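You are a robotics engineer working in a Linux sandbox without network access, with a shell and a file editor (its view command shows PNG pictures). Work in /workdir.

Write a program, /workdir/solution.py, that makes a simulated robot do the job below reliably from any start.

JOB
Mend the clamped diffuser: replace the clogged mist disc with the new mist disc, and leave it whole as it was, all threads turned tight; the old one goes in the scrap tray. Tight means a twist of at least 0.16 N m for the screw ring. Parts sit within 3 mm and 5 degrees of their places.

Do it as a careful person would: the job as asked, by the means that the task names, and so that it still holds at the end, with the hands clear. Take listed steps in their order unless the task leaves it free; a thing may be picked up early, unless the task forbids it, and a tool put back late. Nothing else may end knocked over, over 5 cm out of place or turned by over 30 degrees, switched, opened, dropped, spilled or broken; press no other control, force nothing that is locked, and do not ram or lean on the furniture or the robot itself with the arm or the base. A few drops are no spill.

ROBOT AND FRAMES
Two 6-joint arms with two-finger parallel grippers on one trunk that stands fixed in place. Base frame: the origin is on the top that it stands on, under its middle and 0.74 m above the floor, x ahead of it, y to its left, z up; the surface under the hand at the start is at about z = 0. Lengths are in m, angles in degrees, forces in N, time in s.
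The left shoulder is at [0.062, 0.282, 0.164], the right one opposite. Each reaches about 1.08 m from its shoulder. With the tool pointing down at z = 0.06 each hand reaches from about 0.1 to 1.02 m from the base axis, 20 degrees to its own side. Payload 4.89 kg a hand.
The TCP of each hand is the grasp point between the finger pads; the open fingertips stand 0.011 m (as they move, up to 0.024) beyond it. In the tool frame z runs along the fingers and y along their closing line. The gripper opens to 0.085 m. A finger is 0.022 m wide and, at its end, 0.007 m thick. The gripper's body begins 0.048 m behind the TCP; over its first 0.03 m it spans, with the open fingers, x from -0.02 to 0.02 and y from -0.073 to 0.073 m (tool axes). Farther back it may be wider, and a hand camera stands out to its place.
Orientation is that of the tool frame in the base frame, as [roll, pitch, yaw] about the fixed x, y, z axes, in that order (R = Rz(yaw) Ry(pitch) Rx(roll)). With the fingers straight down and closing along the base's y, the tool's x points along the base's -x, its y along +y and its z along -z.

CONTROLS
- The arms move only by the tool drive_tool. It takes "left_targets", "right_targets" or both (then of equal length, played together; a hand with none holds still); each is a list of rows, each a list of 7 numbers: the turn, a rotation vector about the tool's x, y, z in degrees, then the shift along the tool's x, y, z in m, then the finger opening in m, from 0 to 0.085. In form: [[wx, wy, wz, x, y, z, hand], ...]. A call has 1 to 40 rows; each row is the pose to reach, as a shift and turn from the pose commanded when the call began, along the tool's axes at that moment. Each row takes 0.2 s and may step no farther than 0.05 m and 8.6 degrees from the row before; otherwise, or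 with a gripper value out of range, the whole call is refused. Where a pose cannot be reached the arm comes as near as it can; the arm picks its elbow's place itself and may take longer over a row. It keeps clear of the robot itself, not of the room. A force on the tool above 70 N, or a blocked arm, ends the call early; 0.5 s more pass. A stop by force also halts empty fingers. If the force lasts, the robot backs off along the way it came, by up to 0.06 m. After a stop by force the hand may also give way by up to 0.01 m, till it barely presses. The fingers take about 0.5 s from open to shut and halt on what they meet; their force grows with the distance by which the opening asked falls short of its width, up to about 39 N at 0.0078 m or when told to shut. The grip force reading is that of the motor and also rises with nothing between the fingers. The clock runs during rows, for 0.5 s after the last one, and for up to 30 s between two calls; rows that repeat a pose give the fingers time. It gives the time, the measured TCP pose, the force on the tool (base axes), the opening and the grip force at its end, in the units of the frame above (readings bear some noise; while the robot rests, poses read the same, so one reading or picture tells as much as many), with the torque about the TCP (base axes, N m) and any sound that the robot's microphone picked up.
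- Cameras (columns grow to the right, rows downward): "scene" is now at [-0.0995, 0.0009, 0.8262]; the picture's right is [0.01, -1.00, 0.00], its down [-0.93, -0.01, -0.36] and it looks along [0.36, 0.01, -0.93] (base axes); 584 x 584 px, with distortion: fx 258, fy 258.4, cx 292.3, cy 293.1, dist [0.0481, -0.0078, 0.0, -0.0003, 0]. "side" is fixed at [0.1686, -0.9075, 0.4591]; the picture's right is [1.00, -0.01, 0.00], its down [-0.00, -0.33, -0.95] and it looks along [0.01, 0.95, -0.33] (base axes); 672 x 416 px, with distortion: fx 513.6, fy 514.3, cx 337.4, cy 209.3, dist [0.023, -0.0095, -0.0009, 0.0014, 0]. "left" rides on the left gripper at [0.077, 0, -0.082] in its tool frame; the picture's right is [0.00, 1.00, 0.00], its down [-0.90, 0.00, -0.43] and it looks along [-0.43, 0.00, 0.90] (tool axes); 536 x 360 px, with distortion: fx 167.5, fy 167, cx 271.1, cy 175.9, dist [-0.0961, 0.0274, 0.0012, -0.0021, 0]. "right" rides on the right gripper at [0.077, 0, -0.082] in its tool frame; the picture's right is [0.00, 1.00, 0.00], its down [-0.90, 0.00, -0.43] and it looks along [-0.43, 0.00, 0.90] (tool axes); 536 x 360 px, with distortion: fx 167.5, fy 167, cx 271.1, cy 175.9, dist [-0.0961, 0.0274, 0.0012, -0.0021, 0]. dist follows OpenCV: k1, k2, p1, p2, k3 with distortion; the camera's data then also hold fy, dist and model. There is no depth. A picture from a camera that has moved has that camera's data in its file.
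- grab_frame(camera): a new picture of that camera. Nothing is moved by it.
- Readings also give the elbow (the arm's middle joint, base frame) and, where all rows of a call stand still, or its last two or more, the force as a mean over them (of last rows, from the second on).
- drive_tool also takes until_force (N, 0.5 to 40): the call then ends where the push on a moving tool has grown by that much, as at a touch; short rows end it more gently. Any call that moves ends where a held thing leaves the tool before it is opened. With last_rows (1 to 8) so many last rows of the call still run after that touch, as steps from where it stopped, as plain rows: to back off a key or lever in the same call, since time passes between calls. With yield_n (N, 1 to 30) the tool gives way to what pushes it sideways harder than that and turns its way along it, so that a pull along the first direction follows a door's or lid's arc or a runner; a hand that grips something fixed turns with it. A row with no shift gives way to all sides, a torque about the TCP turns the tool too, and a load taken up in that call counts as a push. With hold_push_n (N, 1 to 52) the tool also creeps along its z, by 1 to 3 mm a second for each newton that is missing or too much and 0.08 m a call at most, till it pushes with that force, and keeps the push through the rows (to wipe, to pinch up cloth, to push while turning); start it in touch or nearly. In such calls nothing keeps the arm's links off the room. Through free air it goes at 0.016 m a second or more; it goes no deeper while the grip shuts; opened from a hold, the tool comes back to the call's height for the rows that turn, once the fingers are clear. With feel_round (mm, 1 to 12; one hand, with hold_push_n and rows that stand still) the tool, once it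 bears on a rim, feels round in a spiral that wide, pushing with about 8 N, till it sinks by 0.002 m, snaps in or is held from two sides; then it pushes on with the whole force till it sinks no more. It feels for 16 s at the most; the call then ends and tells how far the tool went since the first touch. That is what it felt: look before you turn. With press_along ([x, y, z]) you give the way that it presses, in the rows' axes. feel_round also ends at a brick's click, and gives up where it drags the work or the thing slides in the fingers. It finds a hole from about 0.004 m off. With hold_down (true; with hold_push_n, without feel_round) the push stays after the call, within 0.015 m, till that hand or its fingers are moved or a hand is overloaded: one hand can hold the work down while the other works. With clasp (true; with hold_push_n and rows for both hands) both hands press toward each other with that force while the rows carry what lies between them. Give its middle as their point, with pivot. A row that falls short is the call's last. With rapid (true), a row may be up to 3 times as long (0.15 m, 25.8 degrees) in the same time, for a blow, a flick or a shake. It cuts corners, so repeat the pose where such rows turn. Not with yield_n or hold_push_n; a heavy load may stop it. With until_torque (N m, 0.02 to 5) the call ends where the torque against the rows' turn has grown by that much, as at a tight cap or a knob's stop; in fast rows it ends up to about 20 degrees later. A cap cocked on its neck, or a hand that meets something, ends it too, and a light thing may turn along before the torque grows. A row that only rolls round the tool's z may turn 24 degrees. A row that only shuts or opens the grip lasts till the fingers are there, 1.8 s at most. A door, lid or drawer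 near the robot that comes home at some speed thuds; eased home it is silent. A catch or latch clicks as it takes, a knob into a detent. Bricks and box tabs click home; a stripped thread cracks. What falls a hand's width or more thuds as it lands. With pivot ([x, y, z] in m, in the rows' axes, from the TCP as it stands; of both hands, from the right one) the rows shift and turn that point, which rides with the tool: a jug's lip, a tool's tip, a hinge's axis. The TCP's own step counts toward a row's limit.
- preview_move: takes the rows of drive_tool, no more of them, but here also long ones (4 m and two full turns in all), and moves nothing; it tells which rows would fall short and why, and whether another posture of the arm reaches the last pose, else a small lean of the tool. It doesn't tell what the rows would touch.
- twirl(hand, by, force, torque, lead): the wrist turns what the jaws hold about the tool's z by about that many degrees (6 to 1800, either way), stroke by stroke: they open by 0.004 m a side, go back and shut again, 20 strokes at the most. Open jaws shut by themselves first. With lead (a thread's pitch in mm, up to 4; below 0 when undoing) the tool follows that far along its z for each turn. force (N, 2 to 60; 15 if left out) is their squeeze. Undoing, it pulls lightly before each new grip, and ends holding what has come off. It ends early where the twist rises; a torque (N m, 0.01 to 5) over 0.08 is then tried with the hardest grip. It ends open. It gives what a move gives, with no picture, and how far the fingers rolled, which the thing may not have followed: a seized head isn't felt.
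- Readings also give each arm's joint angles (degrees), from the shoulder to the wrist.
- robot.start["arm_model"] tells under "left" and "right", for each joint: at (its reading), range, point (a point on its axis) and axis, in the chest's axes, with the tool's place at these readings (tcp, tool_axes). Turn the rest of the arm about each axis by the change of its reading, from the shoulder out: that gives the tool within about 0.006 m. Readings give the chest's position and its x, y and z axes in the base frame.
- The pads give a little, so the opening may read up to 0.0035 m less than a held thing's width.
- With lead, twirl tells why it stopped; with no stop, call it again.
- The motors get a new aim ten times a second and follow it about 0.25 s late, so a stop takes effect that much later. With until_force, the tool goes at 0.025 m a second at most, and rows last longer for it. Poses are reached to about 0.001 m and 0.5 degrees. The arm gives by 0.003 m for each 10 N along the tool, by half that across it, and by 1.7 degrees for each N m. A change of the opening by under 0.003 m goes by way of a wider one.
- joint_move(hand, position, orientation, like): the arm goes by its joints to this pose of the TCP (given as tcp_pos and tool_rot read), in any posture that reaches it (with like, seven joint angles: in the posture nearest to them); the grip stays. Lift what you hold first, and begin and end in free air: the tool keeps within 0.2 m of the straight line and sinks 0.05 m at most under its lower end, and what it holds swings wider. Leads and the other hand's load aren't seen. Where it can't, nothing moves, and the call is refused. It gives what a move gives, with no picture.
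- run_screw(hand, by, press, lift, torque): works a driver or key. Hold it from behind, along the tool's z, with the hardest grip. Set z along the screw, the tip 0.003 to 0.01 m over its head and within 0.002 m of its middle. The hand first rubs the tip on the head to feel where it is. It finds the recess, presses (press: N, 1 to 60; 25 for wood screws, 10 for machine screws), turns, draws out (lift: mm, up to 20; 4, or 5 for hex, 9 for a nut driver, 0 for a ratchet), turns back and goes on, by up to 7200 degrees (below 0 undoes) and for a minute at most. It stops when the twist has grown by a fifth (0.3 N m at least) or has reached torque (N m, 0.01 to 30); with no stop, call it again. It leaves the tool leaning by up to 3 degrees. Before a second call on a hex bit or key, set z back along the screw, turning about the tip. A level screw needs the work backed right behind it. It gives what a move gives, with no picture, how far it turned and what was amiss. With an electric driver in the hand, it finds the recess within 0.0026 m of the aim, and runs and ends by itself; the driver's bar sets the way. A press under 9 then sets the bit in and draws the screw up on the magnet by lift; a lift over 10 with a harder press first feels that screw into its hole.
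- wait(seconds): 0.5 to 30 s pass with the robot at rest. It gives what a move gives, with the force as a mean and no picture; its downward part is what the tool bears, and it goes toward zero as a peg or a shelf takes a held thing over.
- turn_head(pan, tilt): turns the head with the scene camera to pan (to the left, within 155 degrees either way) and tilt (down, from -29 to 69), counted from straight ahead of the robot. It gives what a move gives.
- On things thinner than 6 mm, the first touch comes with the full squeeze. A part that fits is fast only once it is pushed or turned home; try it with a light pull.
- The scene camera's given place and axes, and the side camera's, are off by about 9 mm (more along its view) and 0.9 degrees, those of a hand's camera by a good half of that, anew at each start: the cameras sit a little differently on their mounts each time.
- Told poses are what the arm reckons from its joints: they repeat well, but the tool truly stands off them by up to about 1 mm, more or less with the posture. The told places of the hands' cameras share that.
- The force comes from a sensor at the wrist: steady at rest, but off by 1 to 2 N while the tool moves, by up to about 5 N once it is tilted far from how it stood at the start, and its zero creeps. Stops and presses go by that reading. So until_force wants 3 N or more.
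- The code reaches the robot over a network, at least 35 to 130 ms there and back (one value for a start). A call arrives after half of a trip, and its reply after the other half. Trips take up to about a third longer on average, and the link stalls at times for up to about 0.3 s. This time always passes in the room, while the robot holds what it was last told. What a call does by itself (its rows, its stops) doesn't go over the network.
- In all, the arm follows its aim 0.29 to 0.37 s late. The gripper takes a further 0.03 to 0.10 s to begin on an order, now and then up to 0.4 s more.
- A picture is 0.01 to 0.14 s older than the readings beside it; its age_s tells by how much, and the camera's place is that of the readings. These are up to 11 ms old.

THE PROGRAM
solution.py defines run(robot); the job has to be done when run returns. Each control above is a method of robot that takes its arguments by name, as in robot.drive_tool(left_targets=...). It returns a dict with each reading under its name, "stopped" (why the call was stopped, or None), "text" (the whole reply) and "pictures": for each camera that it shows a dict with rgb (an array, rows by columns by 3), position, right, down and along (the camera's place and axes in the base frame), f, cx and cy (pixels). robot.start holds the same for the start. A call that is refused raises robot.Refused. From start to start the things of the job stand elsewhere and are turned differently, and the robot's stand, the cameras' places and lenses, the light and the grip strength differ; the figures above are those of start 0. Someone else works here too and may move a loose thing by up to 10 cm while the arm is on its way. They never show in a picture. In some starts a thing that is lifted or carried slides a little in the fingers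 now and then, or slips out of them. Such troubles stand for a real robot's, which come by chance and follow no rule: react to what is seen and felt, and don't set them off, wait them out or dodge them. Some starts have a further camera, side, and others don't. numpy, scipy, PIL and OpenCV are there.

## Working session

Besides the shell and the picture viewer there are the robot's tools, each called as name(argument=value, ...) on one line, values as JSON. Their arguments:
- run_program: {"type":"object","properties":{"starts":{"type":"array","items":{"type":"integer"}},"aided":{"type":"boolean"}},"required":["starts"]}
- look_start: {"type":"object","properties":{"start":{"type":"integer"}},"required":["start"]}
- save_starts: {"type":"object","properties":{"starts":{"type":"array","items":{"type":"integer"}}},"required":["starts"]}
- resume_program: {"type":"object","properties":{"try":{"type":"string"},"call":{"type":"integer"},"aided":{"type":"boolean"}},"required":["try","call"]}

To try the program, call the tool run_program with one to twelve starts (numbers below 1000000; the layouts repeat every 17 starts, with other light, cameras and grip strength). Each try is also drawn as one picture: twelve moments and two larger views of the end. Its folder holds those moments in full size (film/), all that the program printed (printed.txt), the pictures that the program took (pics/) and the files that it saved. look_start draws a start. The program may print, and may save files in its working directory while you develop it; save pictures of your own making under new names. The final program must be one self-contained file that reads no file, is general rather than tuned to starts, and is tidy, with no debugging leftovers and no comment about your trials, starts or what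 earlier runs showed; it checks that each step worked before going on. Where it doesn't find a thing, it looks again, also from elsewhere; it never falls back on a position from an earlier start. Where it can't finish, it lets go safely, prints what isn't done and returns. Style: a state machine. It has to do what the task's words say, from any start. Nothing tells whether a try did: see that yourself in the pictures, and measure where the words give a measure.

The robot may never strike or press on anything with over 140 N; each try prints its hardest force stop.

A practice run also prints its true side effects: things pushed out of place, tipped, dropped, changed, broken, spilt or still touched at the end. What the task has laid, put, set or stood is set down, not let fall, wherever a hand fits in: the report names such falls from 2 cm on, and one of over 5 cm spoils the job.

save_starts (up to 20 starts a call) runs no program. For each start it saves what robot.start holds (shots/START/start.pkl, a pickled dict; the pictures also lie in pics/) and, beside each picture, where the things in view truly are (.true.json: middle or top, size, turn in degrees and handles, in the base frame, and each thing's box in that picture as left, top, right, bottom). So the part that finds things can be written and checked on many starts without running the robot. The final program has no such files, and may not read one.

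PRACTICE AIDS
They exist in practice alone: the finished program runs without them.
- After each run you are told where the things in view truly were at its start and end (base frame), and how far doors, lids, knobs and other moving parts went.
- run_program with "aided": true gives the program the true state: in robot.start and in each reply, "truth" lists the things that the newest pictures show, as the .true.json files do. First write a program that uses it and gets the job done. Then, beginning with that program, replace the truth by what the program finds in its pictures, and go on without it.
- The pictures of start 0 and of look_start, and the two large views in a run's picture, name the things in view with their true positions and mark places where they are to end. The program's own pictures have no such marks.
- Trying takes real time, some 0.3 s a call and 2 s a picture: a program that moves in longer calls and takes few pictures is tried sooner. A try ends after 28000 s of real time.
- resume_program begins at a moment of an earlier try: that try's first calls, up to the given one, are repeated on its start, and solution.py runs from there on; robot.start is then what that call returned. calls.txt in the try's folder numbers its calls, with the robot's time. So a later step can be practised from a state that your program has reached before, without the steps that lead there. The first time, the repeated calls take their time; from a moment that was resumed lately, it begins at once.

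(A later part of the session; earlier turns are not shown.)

```bash
cd /workdir; sed -n 520,1010p solution.py
```

```text
        lens = np.array([[self.focal[0], 0, self.centre[0]], [0, self.focal[1], self.centre[1]], [0, 0, 1]])
        plain = cv2.undistortPoints(pixels.reshape(-1, 1, 2).astype(float), lens, self.distortion)[:, 0]
        rays = np.c_[plain, np.ones(len(plain))] @ self.axes
        return self.position[:2] + rays[:, :2] * (self.position[2] - z) / np.maximum(-rays[:, 2:], 1e-3)

    def hidden_by_arms(self, points):
        """Which of the points (..., 3) have an arm in their line of sight."""
        rays, hidden = unit(points - self.position), False
        for side, pose in self.arms.items():
            centres, radii, _ = arm_balls(side, pose, WIDE_OPEN)
            base = [[*ARM_BASE[side], z] for z in (0.02, 0.1, 0.17)]
            centres = np.r_[np.delete(centres[0], CAMERA_BALLS, axis=0), base] - self.position
            radii = np.r_[np.delete(radii, CAMERA_BALLS), [0.076] * 3] + 0.015
            along = np.maximum(rays @ centres.T, 0)
            hidden |= ((centres ** 2).sum(1) - along ** 2 < radii ** 2).any(-1)
        return hidden

    @cached_property
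    def balanced(self):
        gain = self.camera.table_colour.mean() / self.camera.table_colour
        return cv2.GaussianBlur(self.rgb * gain.astype(np.float32), (0, 0), 0.7)

    @cached_property
    def tint(self):
        """Brightness, and how much redder and bluer than the table each pixel is."""
        smooth = cv2.GaussianBlur(self.balanced, (0, 0), 0.7)
        red, green, blue = np.log(np.moveaxis(smooth, -1, 0) + 6)
        return smooth.mean(-1), red - green, blue - green

    @cached_property
    def table(self):
        light, red, blue = self.tint
        return (np.abs(red + blue + 0.08) < 0.17) & (np.abs(red - blue) < 0.1) & (light > 42)

    def coloured(self, colour):
        """The pixels that have a colour."""
        light, red, blue = self.tint
        usual = np.median(light[self.table]) if self.table.any() else 128
        return {"white": (np.abs(red - blue) < 0.12) & (red + blue > 0.14) & (light > 1.2 * usual),
                "plain": (np.abs(red - blue) < 0.2) & (red + blue > 0.1) & (light > 0.25 * usual),
                "blue": (blue - red > 0.17) & (light > 25),
                "brown": (red - blue > 0.35) & (blue < -0.15) & (light > 25),
                "red": (red > 0.55) & (blue > -0.15)}[colour]

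    def likeness(self, part):
        """An image that is 1 where the part's colour is seen and -1 where the table is."""
        return cv2.GaussianBlur(self.coloured(part.colour).astype(np.float32) - self.table, (0, 0), 1.0)

    def hulls(self, colour):
        """The convex outlines of the patches of a colour."""
        mask = cv2.morphologyEx(self.coloured(colour).astype(np.uint8), cv2.MORPH_CLOSE, np.ones((3, 3), np.uint8))
        hulls = map(cv2.convexHull, cv2.findContours(mask, cv2.RETR_EXTERNAL, cv2.CHAIN_APPROX_SIMPLE)[0])
        return [hull for hull in hulls if cv2.contourArea(hull) >= 12]

    def shows_in_tray(self, part, middle):
        """Whether a patch of a part's colour and size lies within the outline of the tray at middle."""
        tray = np.zeros(self.table.shape, np.uint8)
        for hull in self.hulls("red"):
            if cv2.pointPolygonTest(hull, self.project(middle), False) > 0:
                cv2.fillConvexPoly(tray, hull, 1)
        thickness = cv2.distanceTransform(tray & self.coloured(part.colour), cv2.DIST_L2, 3).max()
        return thickness > 0.6 * part.radius * self.focal[0] / np.linalg.norm(self.position - middle)

    def patches(self, colour, radius, height):
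        """Where patches of a colour and size lie on the table: rows of (x, y, weight)."""
        angles = np.radians(np.arange(0, 360, 10))
        around = np.c_[np.cos(angles), np.sin(angles)] * (1.7 * radius + 0.35 * height + 0.008)
        table, found = self.table.astype(np.float32), []
        for hull in self.hulls(colour):
            patch = cv2.moments(self.at_height(hull, height).astype(np.float32) * 1000)
            size = np.sqrt(patch["m00"] / np.pi) / 1000 / radius
            if 0.6 < size < 1.7:
                middle = np.array([patch["m10"], patch["m01"]]) / patch["m00"] / 1000
                alone = sample(table, self.project((middle + around) @ LEVEL)).mean()
                if alone > 0.3:
                    found.append([*middle, alone * min(size, 1.0) ** 2])
        return np.reshape(found, (-1, 3))

    def colours(self, blur):
        """Brightness and two colour differences: the channels in which edges are sought."""
        if blur not in self.blurred:
            mix = np.array([[1 / 3, 1 / 3, 1 / 3], [0.8, 0.0, -0.8], [0.6, -1.2, 0.6]], np.float32)
            self.blurred[blur] = ndimage.gaussian_filter(self.balanced @ mix.T, (blur, blur, 0))
        return self.blurred[blur]

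    def outline(self, edges, feet, axes):
        """Pixels, normals and weights along the edges of a thing, for one or many feet and axes."""
        radii, heights, angles, above, below, straight = edge_points(edges)
        feet, axes = np.broadcast_arrays(feet, axes)
        sight = self.position - feet
        aside = unit(np.cross(axes, sight))
        frames = np.stack([np.cross(aside, axes), aside, axes], axis=-2)
        points = feet[..., None, :] + (radii[:, None] * level(angles) + heights[:, None] * UP) @ frames
        tangents = np.where(straight[:, None], UP, level(angles + 90)) @ frames
        pixels = self.project(points)
        along = self.project(points + 1e-4 * tangents) - pixels
        lengths = np.linalg.norm(along, axis=-1) + 1e-9
        shown = np.where((sight * axes).sum(-1, keepdims=True) > heights, above, below)
        return pixels, across_to(along) / lengths[..., None], shown * lengths / lengths.max(-1, keepdims=True)

    def contrast(self, pixels, ways, blur=0):
        """How much the colour changes across pixels in the given directions."""
        colours, step = self.colours(blur), (0.75 + blur) * ways
        return np.linalg.norm(sample(colours, pixels + step) - sample(colours, pixels - step), axis=-1)

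    def support(self, pixels, normals, blur=0):
        """How well the picture's edges agree with each point of an outline."""
        across, along = (self.contrast(pixels, ways, blur) for ways in (normals, across_to(normals)))
        return np.sqrt(across + 2) - np.sqrt(along + 2)

    def nearest_edges(self, pixels, normals, reach):
        """The edge points within reach (pixels) of an outline, and how clear each is (0 to 1)."""
        steps = np.arange(-reach, reach + 0.01, 0.25)
        trail = pixels[:, None] + normals[:, None] * steps[:, None]
        contrast = ndimage.gaussian_filter(self.contrast(trail, normals[:, None]), (0.6, 1.2), mode="nearest")
        rows, best = np.arange(len(pixels)), contrast.argmax(1)
        peak = np.clip(best, 1, len(steps) - 2)
        before, top, after = (contrast[rows, peak + k] for k in (-1, 0, 1))
        shift = steps[peak] + 0.125 * np.clip((before - after) / (before - 2 * top + after - 1e-9), -2, 2)
        found = pixels + normals * shift[:, None]
        return found, (best == peak) * np.clip((top - self.contrast(found, across_to(normals))) / 12, 0, 1)

    def agreement(self, edges, foot, axis=UP):
        """The share of a thing's outline that lies on clear edges."""
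        pixels, normals, weights = self.outline(edges, foot, axis)
        found, clear = self.nearest_edges(pixels, normals, 1.25)
        return np.average((np.linalg.norm(found - pixels, axis=1) < 0.7) * np.minimum(2 * clear, 1), weights=weights)

    def shows_top(self, part, waist, axis):
        """Above zero if the end that axis points to is the top: the ring's has a small hole, the new disc's metal."""
        if part is RING:
            top, bottom = (self.agreement(part.edges, waist - part.waist * way, way) for way in (axis, -axis))
            return 5 * (top - bottom - 0.15)
        middle = waist + part.waist * axis
        rim = middle + 0.0105 * unit(np.cross(axis, level(np.arange(0, 360, 15)) + 0.01 * UP))
        blue = sample(self.coloured(part.colour).astype(np.float32), self.project(np.r_[[middle], rim]))
        return blue[1:].mean() - 2 * blue[0]

    def faces_right(self, part, waist, axis):
        """Below zero if a part whose ends have the same outline is the other way round than axis says."""
        facing = unit(self.position - waist) @ axis
        return facing ** 3 * self.shows_top(part, waist, np.sign(facing) * axis) if part in (RING, NEW_DISC) else 0

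    def mistaken(self, part, waist, axis):
        """Whether a thing that has a part's outline is the other way round, or else is the other disc."""
        rim = self.project(waist + 0.011 * level(np.arange(0, 360, 15)))
        shares = {disc: sample(self.coloured(disc.colour).astype(np.float32), rim).mean() for disc in DISCS}
        return self.faces_right(part, waist, axis) < -0.3 or max(shares.values()) > shares.get(part, 1) + 0.25


def fit_edges(views, edges, place_of, spread, reaches=(2.0, 1.5, 1.25)):
    """Numbers, near zero within spread, for which a thing's foot and axis, place_of(numbers), suit the pictures."""
    def outlines(numbers):
        place = place_of(numbers)
        return [view.outline(edges, *place) for view in views]

    def misfit(numbers):
        return np.concatenate([((points - pixels) * normals).sum(1)
                               for points, (pixels, normals, _) in zip(found, outlines(numbers))])

    spread = np.array(spread, float)
    numbers = np.zeros(len(spread))
    for reach in reaches:
        drawn = outlines(numbers)
        found, clear = zip(*[view.nearest_edges(*outline[:2], reach) for view, outline in zip(views, drawn)])
        weights = np.concatenate(clear) * np.concatenate([shown for _, _, shown in drawn])
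        numbers = least_squares(lambda x: np.r_[misfit(x) * weights, x / spread], numbers,
                                loss="soft_l1", f_scale=0.3, x_scale=spread).x
    return numbers


def locate(views, edges, foot, ways, extents, axis=UP):
    """The foot of a thing, sought from foot within extents along ways, and how well it fits."""
    ways = np.array(ways, float)
    step = 0.006 * min(np.linalg.norm(view.position - foot - edges[0].height * axis) for view in views)
    offsets = np.stack(np.meshgrid(*[step * np.arange(-(e // step), e // step + 1) for e in extents]), -1)
    feet = foot + offsets.reshape(-1, len(ways)) @ ways
    scores = 0
    for view in views:
        pixels, normals, weights = view.outline(edges, feet, axis)
        scores += np.average(view.support(pixels, normals), weights=weights, axis=-1)
    best = feet[np.argmax(scores)]
    foot = best + fit_edges(views, edges, lambda x: (best + x @ ways, axis), extents) @ ways
    return foot, np.mean([view.agreement(edges, foot, axis) for view in views])


def recognise(views, part, floor):
    """Finds a part that rests anyhow near a point of its floor: its place, and how well it fits two of the views.

    The best of many random guesses are improved side by side, by ever smaller changes in ever sharper pictures.
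    """
    random = np.random.default_rng(0)
    likeness = [view.likeness(part) for view in views]
    waists = floor + random.uniform(-1, 1, (3000, 1, 3)) * (part.radius + 0.012) + part.span * UP
    axes = unit(random.normal(size=waists.shape))
    for blur, scatter, kept in ((3, 0.0, 60), (2, 4.0, 50), (1, 3.0, 40), (1, 2.0, 40), (1, 1.5, 30),
                                (0, 1.2, 30), (0, 1.0, 20), (0, 0.7, 20), (0, 0.4, 20)):
        changes = scatter * random.normal(size=(2, len(axes), 1 + 1500 // len(axes), 3))
        changes[:, :, 0] = 0
        waists, axes = waists + 0.0006 * changes[0], unit(axes + 0.06 * changes[1])
        lowest = waists[..., 2] - part.depth(axes) - floor[2]
        waists[..., 2] += np.clip(lowest, -0.001 - 0.05 * floor[2], 0.005 + 0.05 * floor[2]) - lowest
        scores = 0
        for view, alike in zip(views, likeness):
            pixels, normals, weights = view.outline(part.edges, waists - part.waist * axes, axes)
            scores += np.average(view.support(pixels, normals, blur) + 0.4 * blur * sample(alike, pixels), -1, weights)
        best = np.argsort(-scores.max(1))[:kept]
        waists, axes = (guesses[best, scores[best].argmax(1), None] for guesses in (waists, axes))
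    waist, axis = max(zip(waists[:, 0], axes[:, 0]), key=lambda guess: sum(
        view.agreement(part.edges, guess[0] - part.waist * guess[1], guess[1]) for view in views))
    if part is OLD_DISC and axis[2] < 0 or sum(view.faces_right(part, waist, axis) for view in views) < 0:
        axis = -axis

    def place_of(numbers):
        turned = unit(axis + numbers[3:])
        return waist + numbers[:3] - part.waist * turned, turned

    foot, top = place_of(fit_edges(views, part.edges, place_of, [0.002] * 3 + [0.1] * 3))
    waist = foot + part.waist * top
    fits = sorted(view.agreement(part.edges, foot, top) * (not view.mistaken(part, waist, top)) for view in views)
    return Place.of(part, waist, top), fits[-2]


def calibrate(views, guess):
    """Learns a camera's mount from views all round the diffuser; gives its foot and the fit."""
    camera = views[0].camera
    camera.mount = np.zeros(6)
    seen = [locate([view], BODY, guess, [*LEVEL, 3 * view.axes[2]], (0.018, 0.018, 0.006))[0] for view in views]
    system = np.concatenate([np.c_[LEVEL.T, -view.axes.T] for view in views])
    first = least_squares(lambda x: system @ x - np.ravel(seen), np.r_[guess[:2], 0, 0, 0],
                          loss="soft_l1", f_scale=0.001, x_scale=0.001).x

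    def place_of(numbers):
        camera.mount = np.r_[first[2:], 0, 0, 0] + numbers[2:]
        return (first[:2] + numbers[:2]) @ LEVEL, UP

    foot, _ = place_of(fit_edges(views, BODY, place_of, [0.005] * 5 + [0.008] * 3, (3.0, 2.0, 1.5, 1.25, 1.25)))
    return foot, np.mean([view.agreement(BODY, foot) for view in views])


def likely_places(views, colour, radius, height):
    """The places where the views show a thing, the best attested first."""
    left = np.concatenate([view.patches(colour, radius, height) for view in views])
    places = []
    while len(left):
        near = cdist(left[:, :2], left[:, :2]) < 0.025 + 0.4 * radius
        group = near[np.argmax(near @ left[:, 2])]
        if left[group, 2].sum() > 0.45:
            places.append(np.average(left[group, :2], axis=0, weights=left[group, 2] ** 2) @ LEVEL)
        left = left[~group]
    return places


# --------------------------------------------------------------------- hands

SQUEEZE, SLACK = 0.0075, 0.018
TOUCH = 6.0
LONGEST_MOVE = np.array([0.55, 0.55, 0.55, 160, 160])
SURE, SEEN, RECOGNISED, GLIMPSED = 0.7, 0.48, 0.43, 0.33


class Trouble(Exception):
    """A step did not work."""


class Lost(Exception):
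    """A part is nowhere to be found."""


class Hand:
    """One arm with its gripper and camera; every move starts from the measured pose."""

    def __init__(self, robot, side, room):
        self.robot, self.side, self.room = robot, side, room
        self.camera = Camera()
        self.opening = WIDE_OPEN
        self.outward = None
        self.diffuser = None
        self.load = None
        self.hold = None
        self.girth = self.skew = self.swivel = 0.0
        self.unreached = []
        self.note(robot.start)

    def note(self, reply):
        """Takes over a reply's readings and notices if the load has gone."""
        self.stopped = reply.get("stopped") or ""
        self.position = np.array(reply[f"{self.side}_tcp_pos"], float)
        self.frame = Rotation.from_euler("xyz", reply[f"{self.side}_tool_rot"], degrees=True).as_matrix()
        self.width = reply[f"{self.side}_opening"]
        joints = reply[f"{self.side}_joint angles"]
        yaw = np.degrees(np.arctan2(-self.frame[0, 1], self.frame[1, 1]))
        yaw += 360 * round((SIGN[self.side] * (joints[6] - joints[0]) - yaw) / 360)
        self.pose = np.r_[self.position, yaw, np.degrees(np.arcsin(self.frame[2, 0]))]
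        self.room.arms[self.side] = self.pose
        if self.load and not self.grips:
            lost, self.load = self.load, None
            raise Trouble(f"the {lost.name} slipped out of the fingers")

    @property
    def grips(self):
        return abs(self.width - self.girth) < 0.004

    @property
    def load_foot(self):
        return self.position + self.frame @ self.hold - self.load.waist * UP

    def drive(self, rows, **options):
        rows = [[*map(float, row), float(self.opening)] for row in rows]
        self.note(self.robot.drive_tool(**{f"{self.side}_targets": rows}, **options))

    def grip(self, opening):
        if opening != self.opening:
            self.opening = opening
            self.drive(np.zeros((1, 6)))

    def follow(self, corners, step=0.035, **options):
        """Moves through the corners and comes to rest; tells whether it got there."""
        poses, self.outward = subdivide(self.side, [self.pose, *corners], step), None
        while len(poses):
            within = np.cumprod(np.linalg.norm((poses[:38] - self.pose) / LONGEST_MOVE, axis=1) < 1).sum()
            piece, poses = poses[:within], poses[within:]
            turns = Rotation.from_matrix(self.frame.T @ tool_frame(piece)).as_rotvec(degrees=True)
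            rows = np.c_[turns, (piece[:, :3] - self.position) @ self.frame]
            self.drive([*rows, rows[-1], rows[-1]], **options)
            if self.stopped or np.linalg.norm(piece[-1, :3] - self.position) > 0.008:
                return False
        return True

    def travel(self, goal):
        corners = self.room.route(self.side, self.pose, goal, max(self.opening, self.width), self.load)
        if corners is None or not self.follow(corners, 0.035 if self.load else 0.044):
            self.unreached.append(goal)
            raise Trouble(f"the {self.side} arm found no way through")

    def rise(self, z):
        if self.position[2] < z - 0.002:
            self.follow([shifted(self.pose, (z - self.position[2]) * UP)], 0.015)

    def rest(self, outward):
        if self.outward != outward:
            self.travel(resting_pose(self.side, outward))
            self.outward = outward

    def lower(self, depth):
        """Goes down by at most depth until it surely bears on something; tells whether it does."""
        goal = shifted(self.pose, -depth * UP)
        for _ in range(4):
            before = self.position[2]
            if self.follow([goal], 0.002, until_force=TOUCH):
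                return False
            if before - self.position[2] < 0.0008:
                break
        return True

    def twirl(self, degrees, **options):
        """Turns the ring along its thread until the twirl has a reason to stop."""
        self.grip(2 * RING.radius + 0.007)
        self.note(self.robot.twirl(hand=self.side, by=degrees, force=25,
                                   lead=int(np.sign(degrees)) * THREAD_PITCH_MM, **options))
        self.opening = min(self.width, WIDE_OPEN)

    def look(self):
        return View(self.robot.grab_frame(camera=self.side)["pictures"][self.side], self.camera, self.room.arms)

    def see(self, part, place, extent, least=SEEN):
        """The place of a part that rests as at place and within extent of it, or None."""
        view, tipping = self.look(), part.waist * (UP - place.axis)
        edges = part.edges if place.tilt else part.circles
        foot, quality = locate([view], edges, place.foot + tipping, LEVEL, (extent, extent), place.axis)
        mistaken = view.mistaken(part, foot + part.waist * place.axis, place.axis)
        return replace(place, foot=foot - tipping) if quality > least and not mistaken else None

    def watch_load(self):
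        """Measures how an upright load has slid in the fingers."""
        ways = [UP, self.frame[:, 1]]
        foot, quality = locate([self.look()], self.load.circles, self.load_foot, ways, (0.009, 0.002))
        if quality > GLIMPSED:
            self.hold = self.hold + (foot - self.load_foot) @ self.frame


# ----------------------------------------------------------------------- job

OUTWARD = (95, 70, 120, 45, 145, 20)
VIEWPOINTS = ((0.42, 0.22, 0.38, (0, -140)), (0.21, 0.13, 0.35, (-115, -10)))
LEANS = (0, -12, 12, -24, 24, LEAN_DOWN, LEAN_UP, 65)
WRISTS = np.arange(-150, 151, 15)
NO_ROOM, SLIGHT_BIAS, HANDOVER_BIAS = 1.0, 0.007, 0.04
MOST_TRIES = 8


class Job:
    """The states of the job; each can be entered again and returns the next one."""

    def __init__(self, robot):
        self.robot = robot
        self.room = Room()
        self.hands = {side: Hand(robot, side, self.room) for side in SIGN}
        self.hand = self.hands["left"]
        self.favoured, self.bias = "left", SLIGHT_BIAS
        self.diffuser = None
        self.tray = None
        self.places = {}
        self.yaws = {}
        self.surveys = 0
        self.searches = Counter()
        self.ring_is_on = True

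    # ---- what is known about the things

    def seat(self, part):
        return Place(self.diffuser + part.seat * UP)

    def note_place(self, part, place):
        self.places[part] = place
        top = place.foot[2] + part.waist + part.depth(-place.axis)
        self.room.posts[part.name] = (*place.foot[:2], part.span if place.tilt % 180 else part.radius, top)

    def forget_place(self, part):
        self.places.pop(part, None)
        self.room.posts.pop(part.name, None)

    def note_diffuser(self, foot):
        self.diffuser = foot
        self.room.posts.update(plate=(*foot[:2], 0.072, 0.008), clamp=(*foot[:2], 0.058, 0.04),
                               body=(*foot[:2], 0.043, NECK_TOP))

    def note_tray(self, middle):
        self.tray = Place(middle + TRAY_FLOOR * UP)
        self.room.posts["tray"] = (*middle[:2], 1.15 * TRAY_RADIUS, TRAY_RIM)

    def beneath(self, foot):
        """The names of the things that stand at this very place; the tray, being hollow, counts all over."""
        return [name for name, (x, y, radius, _) in self.room.posts.items()
                if np.hypot(x - foot[0], y - foot[1]) < (radius if name == "tray" else 0.015)]

    # ---- looking

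    def survey(self):
        """Views from high up by both hands, from other points each time."""
        aside = 0.05 * min(self.surveys, 1) * level(137.0 * self.surveys)
        self.surveys += 1
        self.rest_arms({hand: 20 for hand in sorted(self.hands.values(), key=lambda h: -SIGN[h.side] * h.position[1])})
        views = []
        for hand in self.hands.values():
            sign, taken = SIGN[hand.side], []
            for x, y, z, wrists in VIEWPOINTS:
                for wrist in wrists:
                    hand.travel(upright(hand.side, aside + [x, sign * y, z], sign * wrist))
                    taken.append(hand.look())
            hand.rest(OUTWARD[0])
            if hand.camera.table_colour is None:
                hand.camera.learn_table(taken)
            views += taken
        return views

    def look_around(self, middle):
        """Views to all sides by the working hand, from where there is room for them."""
        hand, views = self.hand, []
        poses = np.array([upright(hand.side, middle, wrist) for wrist in (0, -115, 115)])
        for pose in poses[self.room.clearance(hand.side, poses, WIDE_OPEN) > 0.006]:
            with suppress(Trouble):
                hand.travel(pose)
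                hand.grip(WIDE_OPEN)
                views.append(hand.look())
        return views

    def viewpoints(self, part, floor):
        """Up to four near poses with room and a clear view of a point of the floor, from different sides."""
        side = self.hand.side
        poses = np.array([hover_pose(part, grasp_pose(part, Place(floor), heading(side, floor) + wrist, lean), gap)
                          for gap in (0.055, 0.1, 0.16) for lean in (0, -24, 24, 48) for wrist in range(-150, 151, 20)])
        eyes, target = poses[:, :3] + tool_frame(poses) @ EYE, floor + part.radius * UP
        usable = (self.room.clearance(side, poses, WIDE_OPEN) > 0.008) & self.room.in_sight(eyes, target)
        drawbacks = 3 * np.linalg.norm(eyes - target, axis=1) + 0.006 * np.abs(poses[:, 4])
        sights, apart, chosen = unit(eyes - target), 0.6 * usable, []
        while len(chosen) < 4 and apart.max() > 0.2:
            best = np.argmax(np.where(apart > 0.2, apart - drawbacks, -np.inf))
            chosen.append(poses[best])
            apart = np.minimum(apart, np.linalg.norm(sights - sights[best], axis=1))
        return sorted(chosen, key=lambda pose: pose[3], reverse=bool(self.hand.pose[3] > heading(side, floor)))

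    def examine(self, part, floor):
        """The place of a part near a point of its floor, or None; unless it stands upright, several views tell."""
        _, place = self.hover(part, Place(floor), SURE)
        if place and place.on_table:
            return place
        hand, views = self.hand, []
        for pose in self.viewpoints(part, floor):
            with suppress(Trouble):
                hand.travel(pose)
```

```bash
cd /workdir; sed -n 1010,1447p solution.py
```

```text
                hand.travel(pose)
                hand.grip(WIDE_OPEN)
                views.append(hand.look())
        if len(views) < 2:
            return None
        place, quality = recognise(views, part, floor)
        too_deep = not place.on_table and not place.tilt and place.foot[2] < part.seat - 0.002
        return place if quality > RECOGNISED and not too_deep else None

    def search(self, part):
        """Finds a missing part: first from afar, then closely wherever it seems to be, at new places first."""
        self.searches[part] += 1
        middles, examined = [np.r_[self.hand.position[:2], 0.2], self.diffuser + 0.28 * UP, None, None], []
        for middle in middles if self.searches[part] <= MOST_TRIES else []:
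            floors = self.room.sightings(self.survey() if middle is None else self.look_around(middle), part)[:7]
            for _ in floors[:3]:
                floor = floors[(cdist(floors, np.reshape(examined, (-1, 3))) < 0.06).sum(1).argmin()]
                examined.append(floor)
                with suppress(Trouble):
                    if place := self.examine(part, floor):
                        return place
        raise Lost(f"the {part.name} is lost")

    def fell_into_tray(self):
        """Whether the clogged disc, if it is neither held nor in the diffuser, is seen anywhere in the tray."""
        if self.hand.load or OLD_DISC in self.places and not self.places[OLD_DISC].on_table:
            return False
        views = self.look_around(self.tray.foot + 0.15 * UP)
        return any(view.shows_in_tray(OLD_DISC, self.tray.foot) for view in views)

    def wrists_round(self, z, count):
        """Evenly spread wrist angles with most room for the working hand at height z over the diffuser."""
        hand = self.hand
        sets = [first + np.arange(count) * 90.0 for first in np.arange(-160.0, 161 - 90 * (count - 1), 5)]
        gaps = [self.room.clearance(hand.side, [upright(hand.side, self.diffuser + z * UP, wrist) for wrist in wrists],
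                                    hand.opening, ignore=self.beneath(self.diffuser)).min() for wrists in sets]
        return sets[np.argmax(np.minimum(gaps, AMPLE) - 1e-5 * np.abs(np.mean(sets, axis=1)))]

    def calibrate(self):
        """Calibrates the working hand's camera; the hand then knows the diffuser's place exactly."""
        hand = self.hand
        hand.grip(WIDE_OPEN)
        hand.travel(upright(hand.side, self.diffuser + 0.25 * UP))
        views = [hand.look()]
        guess, _ = locate(views, BODY, self.diffuser, LEVEL, (0.035, 0.035))
        for wrist in self.wrists_round(0.18, 4):
            hand.travel(upright(hand.side, guess + 0.18 * UP, wrist))
            views.append(hand.look())
        foot, quality = calibrate(views, guess)
        if quality < SEEN:
            hand.camera.mount = np.zeros(6)
            raise Trouble("the diffuser is not where it seemed to be")
        hand.diffuser = foot

    def inspect(self, part):
        """How far a part stands off its seat, seen from two sides; None if it is not there."""
        hand, views = self.hand, []
        seat = hand.diffuser + part.seat * UP
        z = part.seat + part.height + 0.045
        poses = [upright(hand.side, hand.diffuser + z * UP, wrist) for wrist in self.wrists_round(z, 2)]
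        for pose in sorted(poses, key=lambda pose: abs(pose[3] - hand.pose[3])):
            hand.travel(pose)
            views.append(hand.look())
        foot, quality = locate(views, part.circles, seat + 0.004 * UP, np.eye(3), (0.005, 0.005, 0.008))
        if quality < SEEN or all(view.mistaken(part, foot + part.waist * UP, UP) for view in views):
            return None
        self.note_place(part, Place(foot))
        return foot - seat

    # ---- choosing hands, poses and spots

    def roomiest(self, side, part, place, leans=(0,), outward=None, wrists=WRISTS):
        """The best pose for holding a part at a place, and its merit: the room that it leaves, less drawbacks.

        The yaw that held an upright part there before is preferred, so that it comes back unturned.
        """
        hand, facing = self.hands[side], heading(side, place.foot)
        former = self.yaws.get((part, place.on_table)) if place.yaw is None else place.yaw
        yaws = facing + wrists + (0 if former is None else (former - facing + 7.5) % 15 - 7.5)
        if place.yaw is not None:
            yaws = yaws[(yaws - place.yaw + 1) % (90 if abs(place.tilt - 90) < 10 else 180) < 2]
        poses = np.array([grasp_pose(part, place, yaw, lean) for lean in leans for yaw in yaws])
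        other = None if outward is None else resting_pose(OTHER[side], outward)
        below, above = (self.room.clearance(side, way, 2 * part.radius + SLACK, None, self.beneath(place.foot), other)
                        for way in (poses, [hover_pose(part, pose) for pose in poses]))
        gaps = np.minimum(below, above)
        twist = np.abs(poses[:, 3] - facing - (hand.pose[3] - heading(side, hand.pose)) / 2)
        merits = np.minimum(gaps, AMPLE) - 2e-5 * twist - 3e-4 * np.abs(poses[:, 4])
        merits -= 0.05 * np.array([place.regrasps(*pose[3:]) for pose in poses])
        merits -= 0.15 * (gaps < 0) + 2 * NO_ROOM * ((below < -0.008) | (above < -0.002))
        if former is not None and not place.tilt:
            merits += 0.01 * (gaps > 0.003) * ((poses[:, 3] - former + 1) % 360 < 2)
        for failed in hand.unreached:
            if np.linalg.norm(failed[:2] - place.foot[:2]) < 0.04 + 0.002 * abs(failed[4]):
                merits -= 0.006 + 0.04 * (np.abs(poses[:, 3:] - failed[3:]) < [35, 6]).all(1)
        return poses[merits.argmax()], merits.max()

    def favour(self, part, goal):
        """Favours the hand with more room for a part at goal, or else the one nearer to the diffuser."""
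        self.bias = SLIGHT_BIAS
        self.favoured = max(SIGN, key=lambda side: self.roomiest(side, part, goal, outward=OUTWARD[0])[1]
                            + self.bias * (SIGN[side] * self.diffuser[1] > 0))

    @staticmethod
    def rest_arms(outwards):
        """Brings both arms to rest, in the given order or else the other way round."""
        first, second = outwards
        with suppress(Trouble):
            first.rest(outwards[first])
        second.rest(outwards[second])
        first.rest(outwards[first])

    def use(self, side, outward=OUTWARD[0]):
        """Makes a hand the working one, with the other arm turned out of its way."""
        hand, other = self.hands[side], self.hands[OTHER[side]]
        if hand.diffuser is None and outward != OUTWARD[0]:
            self.use(side)
        if other.outward != outward:
            self.rest_arms({hand: hand.outward or 20, other: outward})
        self.hand = hand
        if hand.diffuser is None:
            self.calibrate()

    def choose_grasp(self, part, place):
        """Takes the hand with most room at a part for the working one, and gives its grasp."""
        choices = []
        for side in SIGN:
            for rank, outward in enumerate(OUTWARD):
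                pose, merit = self.roomiest(side, part, place, LEANS if place.on_table else (0,), outward)
                drawback = 0.0005 * rank + self.bias * (side != self.favoured)
                choices.append((merit - drawback, merit, side, outward, pose))
        _, merit, side, outward, pose = max(choices, key=lambda choice: choice[0])
        if merit < -NO_ROOM:
            self.forget_place(part)
            raise Trouble(f"no hand has room to take the {part.name}")
        self.use(side, outward)
        return pose

    def free_spot(self):
        """A place and pose for the load on a bare spot near the diffuser, where it can be taken up again."""
        hand, part = self.hand, self.hand.load
        tilt, lean = best_rest(hand.skew)
        spots = self.room.points[::2, ::2, 0].reshape(-1, 3)
        gaps = np.minimum(self.room.bare[::2, ::2].ravel(), self.room.distance(spots + 0.005 * UP))
        gaps -= part.span if tilt else part.radius
        merits = np.minimum(gaps, 0.045) - 0.12 * np.linalg.norm(spots - self.diffuser, axis=1)
        ranked = [index for index in np.argsort(-merits) if gaps[index] > 0.012][:600 if abs(hand.skew) > 3 else 120]
        takers, leans = (SIGN, (LEAN_UP, LEAN_DOWN)) if tilt else ([self.favoured], (0,))
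        choices = []
        for rank, index in enumerate(ranked):
            place, wrists = Place.lying(part, spots[index], tilt), WRISTS[rank % 7::7] if tilt % 180 else WRISTS
            pose, merit = self.roomiest(hand.side, part, place, (lean,), wrists=wrists)
            if merit > -NO_ROOM:
                place = replace(place, yaw=pose[3] + hand.swivel) if tilt % 180 else place
                later = max(self.roomiest(side, part, place, leans, OUTWARD[0])[1] for side in takers)
                choices.append((merits[index] + merit + later, place, pose))
        if not choices:
            raise Trouble(f"there is no free spot for the {part.name}")
        return max(choices, key=lambda choice: choice[0])[1:]

    # ---- handling parts

    def hover(self, part, expected, least=SEEN):
        """Looks from just above for a part; gives the grasp for the expected place, and the place seen, if any."""
        pose = self.choose_grasp(part, expected)
        hand = self.hand
        hand.rise(expected.foot[2] + part.height + 0.03)
        hand.grip(2 * part.radius + SLACK)
        hand.travel(hover_pose(part, pose))
        return pose, hand.see(part, expected, 0.03, least)

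    def descend(self, part, place, pose, look_again):
        """Brings the open fingers down round a part; draws them back if they meet something or it has gone."""
        hand = self.hand
        hand.follow([hover_pose(part, pose)])
        if not hand.follow([pose], 0.005, until_force=2 * TOUCH):
            hand.unreached.append(pose)
        elif not look_again or hand.see(part, place, 0.003, GLIMPSED):
            return True
        hand.follow([hover_pose(part, pose)], 0.01)
        return False

    def reach(self, part):
        """Brings the open fingers round a part, wherever it has got to; gives its place."""
        for attempt in range(5):
            missing = part not in self.places
            if missing:
                self.note_place(part, self.search(part))
            expected = self.places[part]
            pose, seen = self.hover(part, expected)
            if not seen and not missing:
                self.forget_place(part)
                continue
            place = seen or expected
            self.note_place(part, place)
            look_again = place.on_table and not place.tilt and not missing and attempt == 0
            if (np.linalg.norm(place.foot - expected.foot) < 0.012
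                    and self.descend(part, place, grasp_pose(part, place, *pose[3:]), look_again)):
                return place
        raise Trouble(f"the fingers did not get round the {part.name}")

    def lift(self, part, place):
        """Shuts the fingers on a part and lifts it clear of its place."""
        hand, foot = self.hand, place.foot
        hand.skew, hand.swivel = place.skew(*hand.pose[3:]), place.swivel(hand.pose[3])
        hand.girth = part.height if hand.swivel else 2 * part.radius
        hand.grip(hand.girth - SQUEEZE)
        self.forget_place(part)
        if not hand.grips:
            raise Trouble(f"the fingers missed the {part.name}")
        hand.load = part
        hand.hold = (foot + part.waist * UP - hand.position) @ hand.frame * [1, 0, 1]
        self.yaws.setdefault((part, place.on_table), hand.pose[3])
        top = max([foot[2], *[self.room.posts[name][3] for name in self.beneath(foot)]])
        back = hand.frame[:, 2] / hand.frame[2, 2]
        if not hand.follow([shifted(hand.pose, (top - foot[2] + (0.035 if place.tilt else 0.02)) * back)], 0.008):
            raise Trouble(f"the {part.name} did not come free")

    def take(self, part, goal):
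        """Gets a part upright into a hand that has room at goal, setting it down in between if need be."""
        self.favour(part, goal)
        for _ in range(6):
            if self.hand.load is not part:
                self.lift(part, self.reach(part))
            if abs(self.hand.skew) < 3:
                if self.hand.side == self.favoured or self.roomiest(self.hand.side, part, goal)[1] > 0.002:
                    return
                self.bias += HANDOVER_BIAS
            self.set_aside()
        raise Trouble(f"the {part.name} could not be brought to its place")

    def let_go(self, place):
        hand, part = self.hand, self.hand.load
        hand.load = None
        hand.grip(2 * part.radius + SLACK)
        self.note_place(part, place)
        self.yaws[part, place.on_table] = hand.pose[3]
        hand.follow([hover_pose(part, hand.pose)], 0.01)

    def set_down(self, place, pose):
        """Lowers the load onto a surface and lets go; where it first touches early, another spot is tried."""
        hand, part = self.hand, self.hand.load
        hand.travel(shifted(pose, 0.025 * UP))
        hand.lower(0.035)
        early, hindrance = hand.position[2] - pose[2], f"thing under the {part.name}"
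        if early > 0.012 and hindrance not in self.room.posts:
            self.room.posts[hindrance] = (*place.foot[:2], 0.02, early)
            raise Trouble(f"something is under the {part.name}")
        self.let_go(place)

    def set_aside(self):
        self.set_down(*self.free_spot())

    def insert(self, part, rest):
        """Brings a part down onto the diffuser until its foot is at height rest, and lets go."""
        self.take(part, Place(self.diffuser + rest * UP))
        hand = self.hand
        goal = Place(hand.diffuser + rest * UP)
        top = max(self.room.posts[name][3] for name in self.beneath(self.diffuser))
        pose, _ = self.roomiest(hand.side, part, goal)
        hand.travel(shifted(pose, (top + 0.016 - rest) * UP))
        self.places[part] = goal
        hand.watch_load()
        for _ in range(2):
            hand.follow([np.r_[hand.position + hand.diffuser + (top + 0.005) * UP - hand.load_foot, pose[3:]]], 0.004)
        hand.lower(top + 0.005 - rest + 0.007)
        hand.watch_load()
        if hand.load_foot[2] > rest + 0.002:
            hand.drive(np.zeros((3, 6)), hold_push_n=8, feel_round=3)
            hand.watch_load()
        self.let_go(Place(hand.load_foot))

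    def require_seated(self, part):
        offset = self.inspect(part)
        if offset is None or np.linalg.norm(offset[:2]) > 0.0025 or abs(offset[2]) > 0.002:
            raise Trouble(f"the {part.name} does not sit in its place")

    def undo_ring(self):
        """Unscrews the ring and lifts it off."""
        place = self.reach(RING)
        hand = self.hand
        for _ in range(4):
            if not place.on_table:
                hand.twirl(-1260)
            if place.on_table or "come off" in hand.stopped:
                self.ring_is_on = False
                self.lift(RING, place if place.on_table else Place(hand.position - RING.grasp * UP))
                return
        raise Trouble("the screw ring does not come off")

    # ---- states

    def find_things(self):
        """finding the diffuser, the tray and the new disc"""
        for hand in self.hands.values():
            hand.rise(0.33)
        views = self.survey()
        diffusers = likely_places(views, "white", BODY_RADIUS, 0.1)
        trays = likely_places(views, "red", TRAY_RADIUS, TRAY_RIM / 2)
        for view in views:
            self.room.carve(view)
        if not diffusers or not trays:
            raise Trouble("the diffuser or the tray was not seen")
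        self.note_diffuser(diffusers[0])
        self.note_tray(trays[0])
        self.note_place(CHIMNEY, self.seat(CHIMNEY))
        discs = likely_places(views, NEW_DISC.colour, NEW_DISC.radius, 0.7 * NEW_DISC.height)
        for foot in [foot for foot in discs if np.linalg.norm(foot - self.diffuser) < FAR][:1]:
            self.note_place(NEW_DISC, Place(foot))
        self.room.map_clutter()
        self.favour(CHIMNEY, self.seat(CHIMNEY))
        self.use(self.favoured)
        self.note_diffuser(self.hand.diffuser)
        for part in (CHIMNEY, RING, OLD_DISC):
            self.note_place(part, self.seat(part))
        return self.remove_chimney

    def remove_chimney(self):
        """taking off the chimney"""
        self.take(CHIMNEY, self.seat(CHIMNEY))
        self.set_aside()
        return self.remove_ring

    def remove_ring(self):
        """unscrewing the ring"""
        if self.ring_is_on:
            self.undo_ring()
        self.take(RING, self.seat(RING))
        self.set_aside()
        return self.scrap_old_disc

    def scrap_old_disc(self):
        """putting the clogged disc in the scrap tray"""
        if self.fell_into_tray():
            return self.insert_new_disc
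        self.take(OLD_DISC, self.tray)
        hand = self.hand
        for _ in range(3):
            pose, _ = self.roomiest(hand.side, OLD_DISC, self.tray)
            hand.travel(shifted(pose, 0.08 * UP))
            trays = likely_places([hand.look()], "red", TRAY_RADIUS, TRAY_RIM / 2)
            if not trays:
                self.set_aside()
                for middle in likely_places(self.survey(), "red", TRAY_RADIUS, TRAY_RIM / 2)[:1]:
                    self.note_tray(middle)
                raise Trouble("the tray is not where it was")
            if np.linalg.norm(trays[0][:2] - self.tray.foot[:2]) < 0.02:
                break
            self.note_tray(trays[0])
        self.set_down(self.tray, pose)
        if not hand.see(OLD_DISC, self.tray, 0.02):
            raise Trouble("the clogged disc is not seen in the tray")
        return self.insert_new_disc

    def insert_new_disc(self):
        """putting in the new disc"""
        self.insert(NEW_DISC, NEW_DISC.seat)
        self.require_seated(NEW_DISC)
        return self.set_on_ring

    def set_on_ring(self):
        """setting the ring on its thread"""
        if self.ring_is_on:
            self.undo_ring()
        self.insert(RING, RING.seat + THREAD_LENGTH)
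        offset = self.inspect(RING)
        if offset is None or np.linalg.norm(offset[:2]) > 0.003 or not -0.002 < offset[2] < THREAD_LENGTH + 0.003:
            raise Trouble("the screw ring does not rest on its thread")
        return self.tighten_ring

    def tighten_ring(self):
        """tightening the ring"""
        place = self.reach(RING)
        hand = self.hand
        if place.tilt or np.linalg.norm((place.foot - hand.diffuser)[:2]) > 0.004:
            return self.set_on_ring
        self.ring_is_on = True
        hand.follow([shifted(hand.pose, (hand.diffuser - hand.position) * [1, 1, 0])])
        stops = 0
        for _ in range(6):
            hand.twirl(1260, torque=TIGHT)
            stops = stops + 1 if "torque asked for" in hand.stopped else 0
            if stops == 2:
                break
        hand.follow([hover_pose(RING, hand.pose)], 0.01)
        offset = self.inspect(RING)
        if offset is None or stops < 2 or abs(offset[2]) > 0.002:
            return self.set_on_ring
        return self.replace_chimney

    def replace_chimney(self):
        """putting back the chimney"""
        self.insert(CHIMNEY, CHIMNEY.seat)
        self.require_seated(CHIMNEY)
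        return None

    # ---- running

    def free_hand(self):
        """After trouble: draws back from whatever the fingers are at, keeping a load."""
        hand = self.hand
        with suppress(Trouble, self.robot.Refused):
            if not hand.load:
                hand.grip(min(max(hand.opening, hand.width + SLACK), WIDE_OPEN))
            hand.rise(min(hand.position[2] + 0.03, HIGH_Z))

    def withdraw(self):
        """Sets down what is still held and takes the hands clear."""
        for _ in range(3):
            with suppress(Trouble, self.robot.Refused):
                if self.hand.load:
                    self.set_aside()
                self.hand.rest(20)
                return
            self.free_hand()

    def run(self):
        states = [self.find_things, self.remove_chimney, self.remove_ring, self.scrap_old_disc,
                  self.insert_new_disc, self.set_on_ring, self.tighten_ring, self.replace_chimney]
        state, tries = states[0], Counter()
        while state and tries[state] < MOST_TRIES:
            tries[state] += 1
            try:
                state = state()
            except (Trouble, Lost, self.robot.Refused) as trouble:
                print(f"While {state.__doc__}: {trouble}.")
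                self.free_hand()
                if isinstance(trouble, Lost):
                    break
        self.withdraw()
        if state:
            print("Not done: " + "; ".join(left.__doc__ for left in states[states.index(state):]) + ".")
        else:
            print("The diffuser is mended.")


def run(robot):
    Job(robot).run()
```

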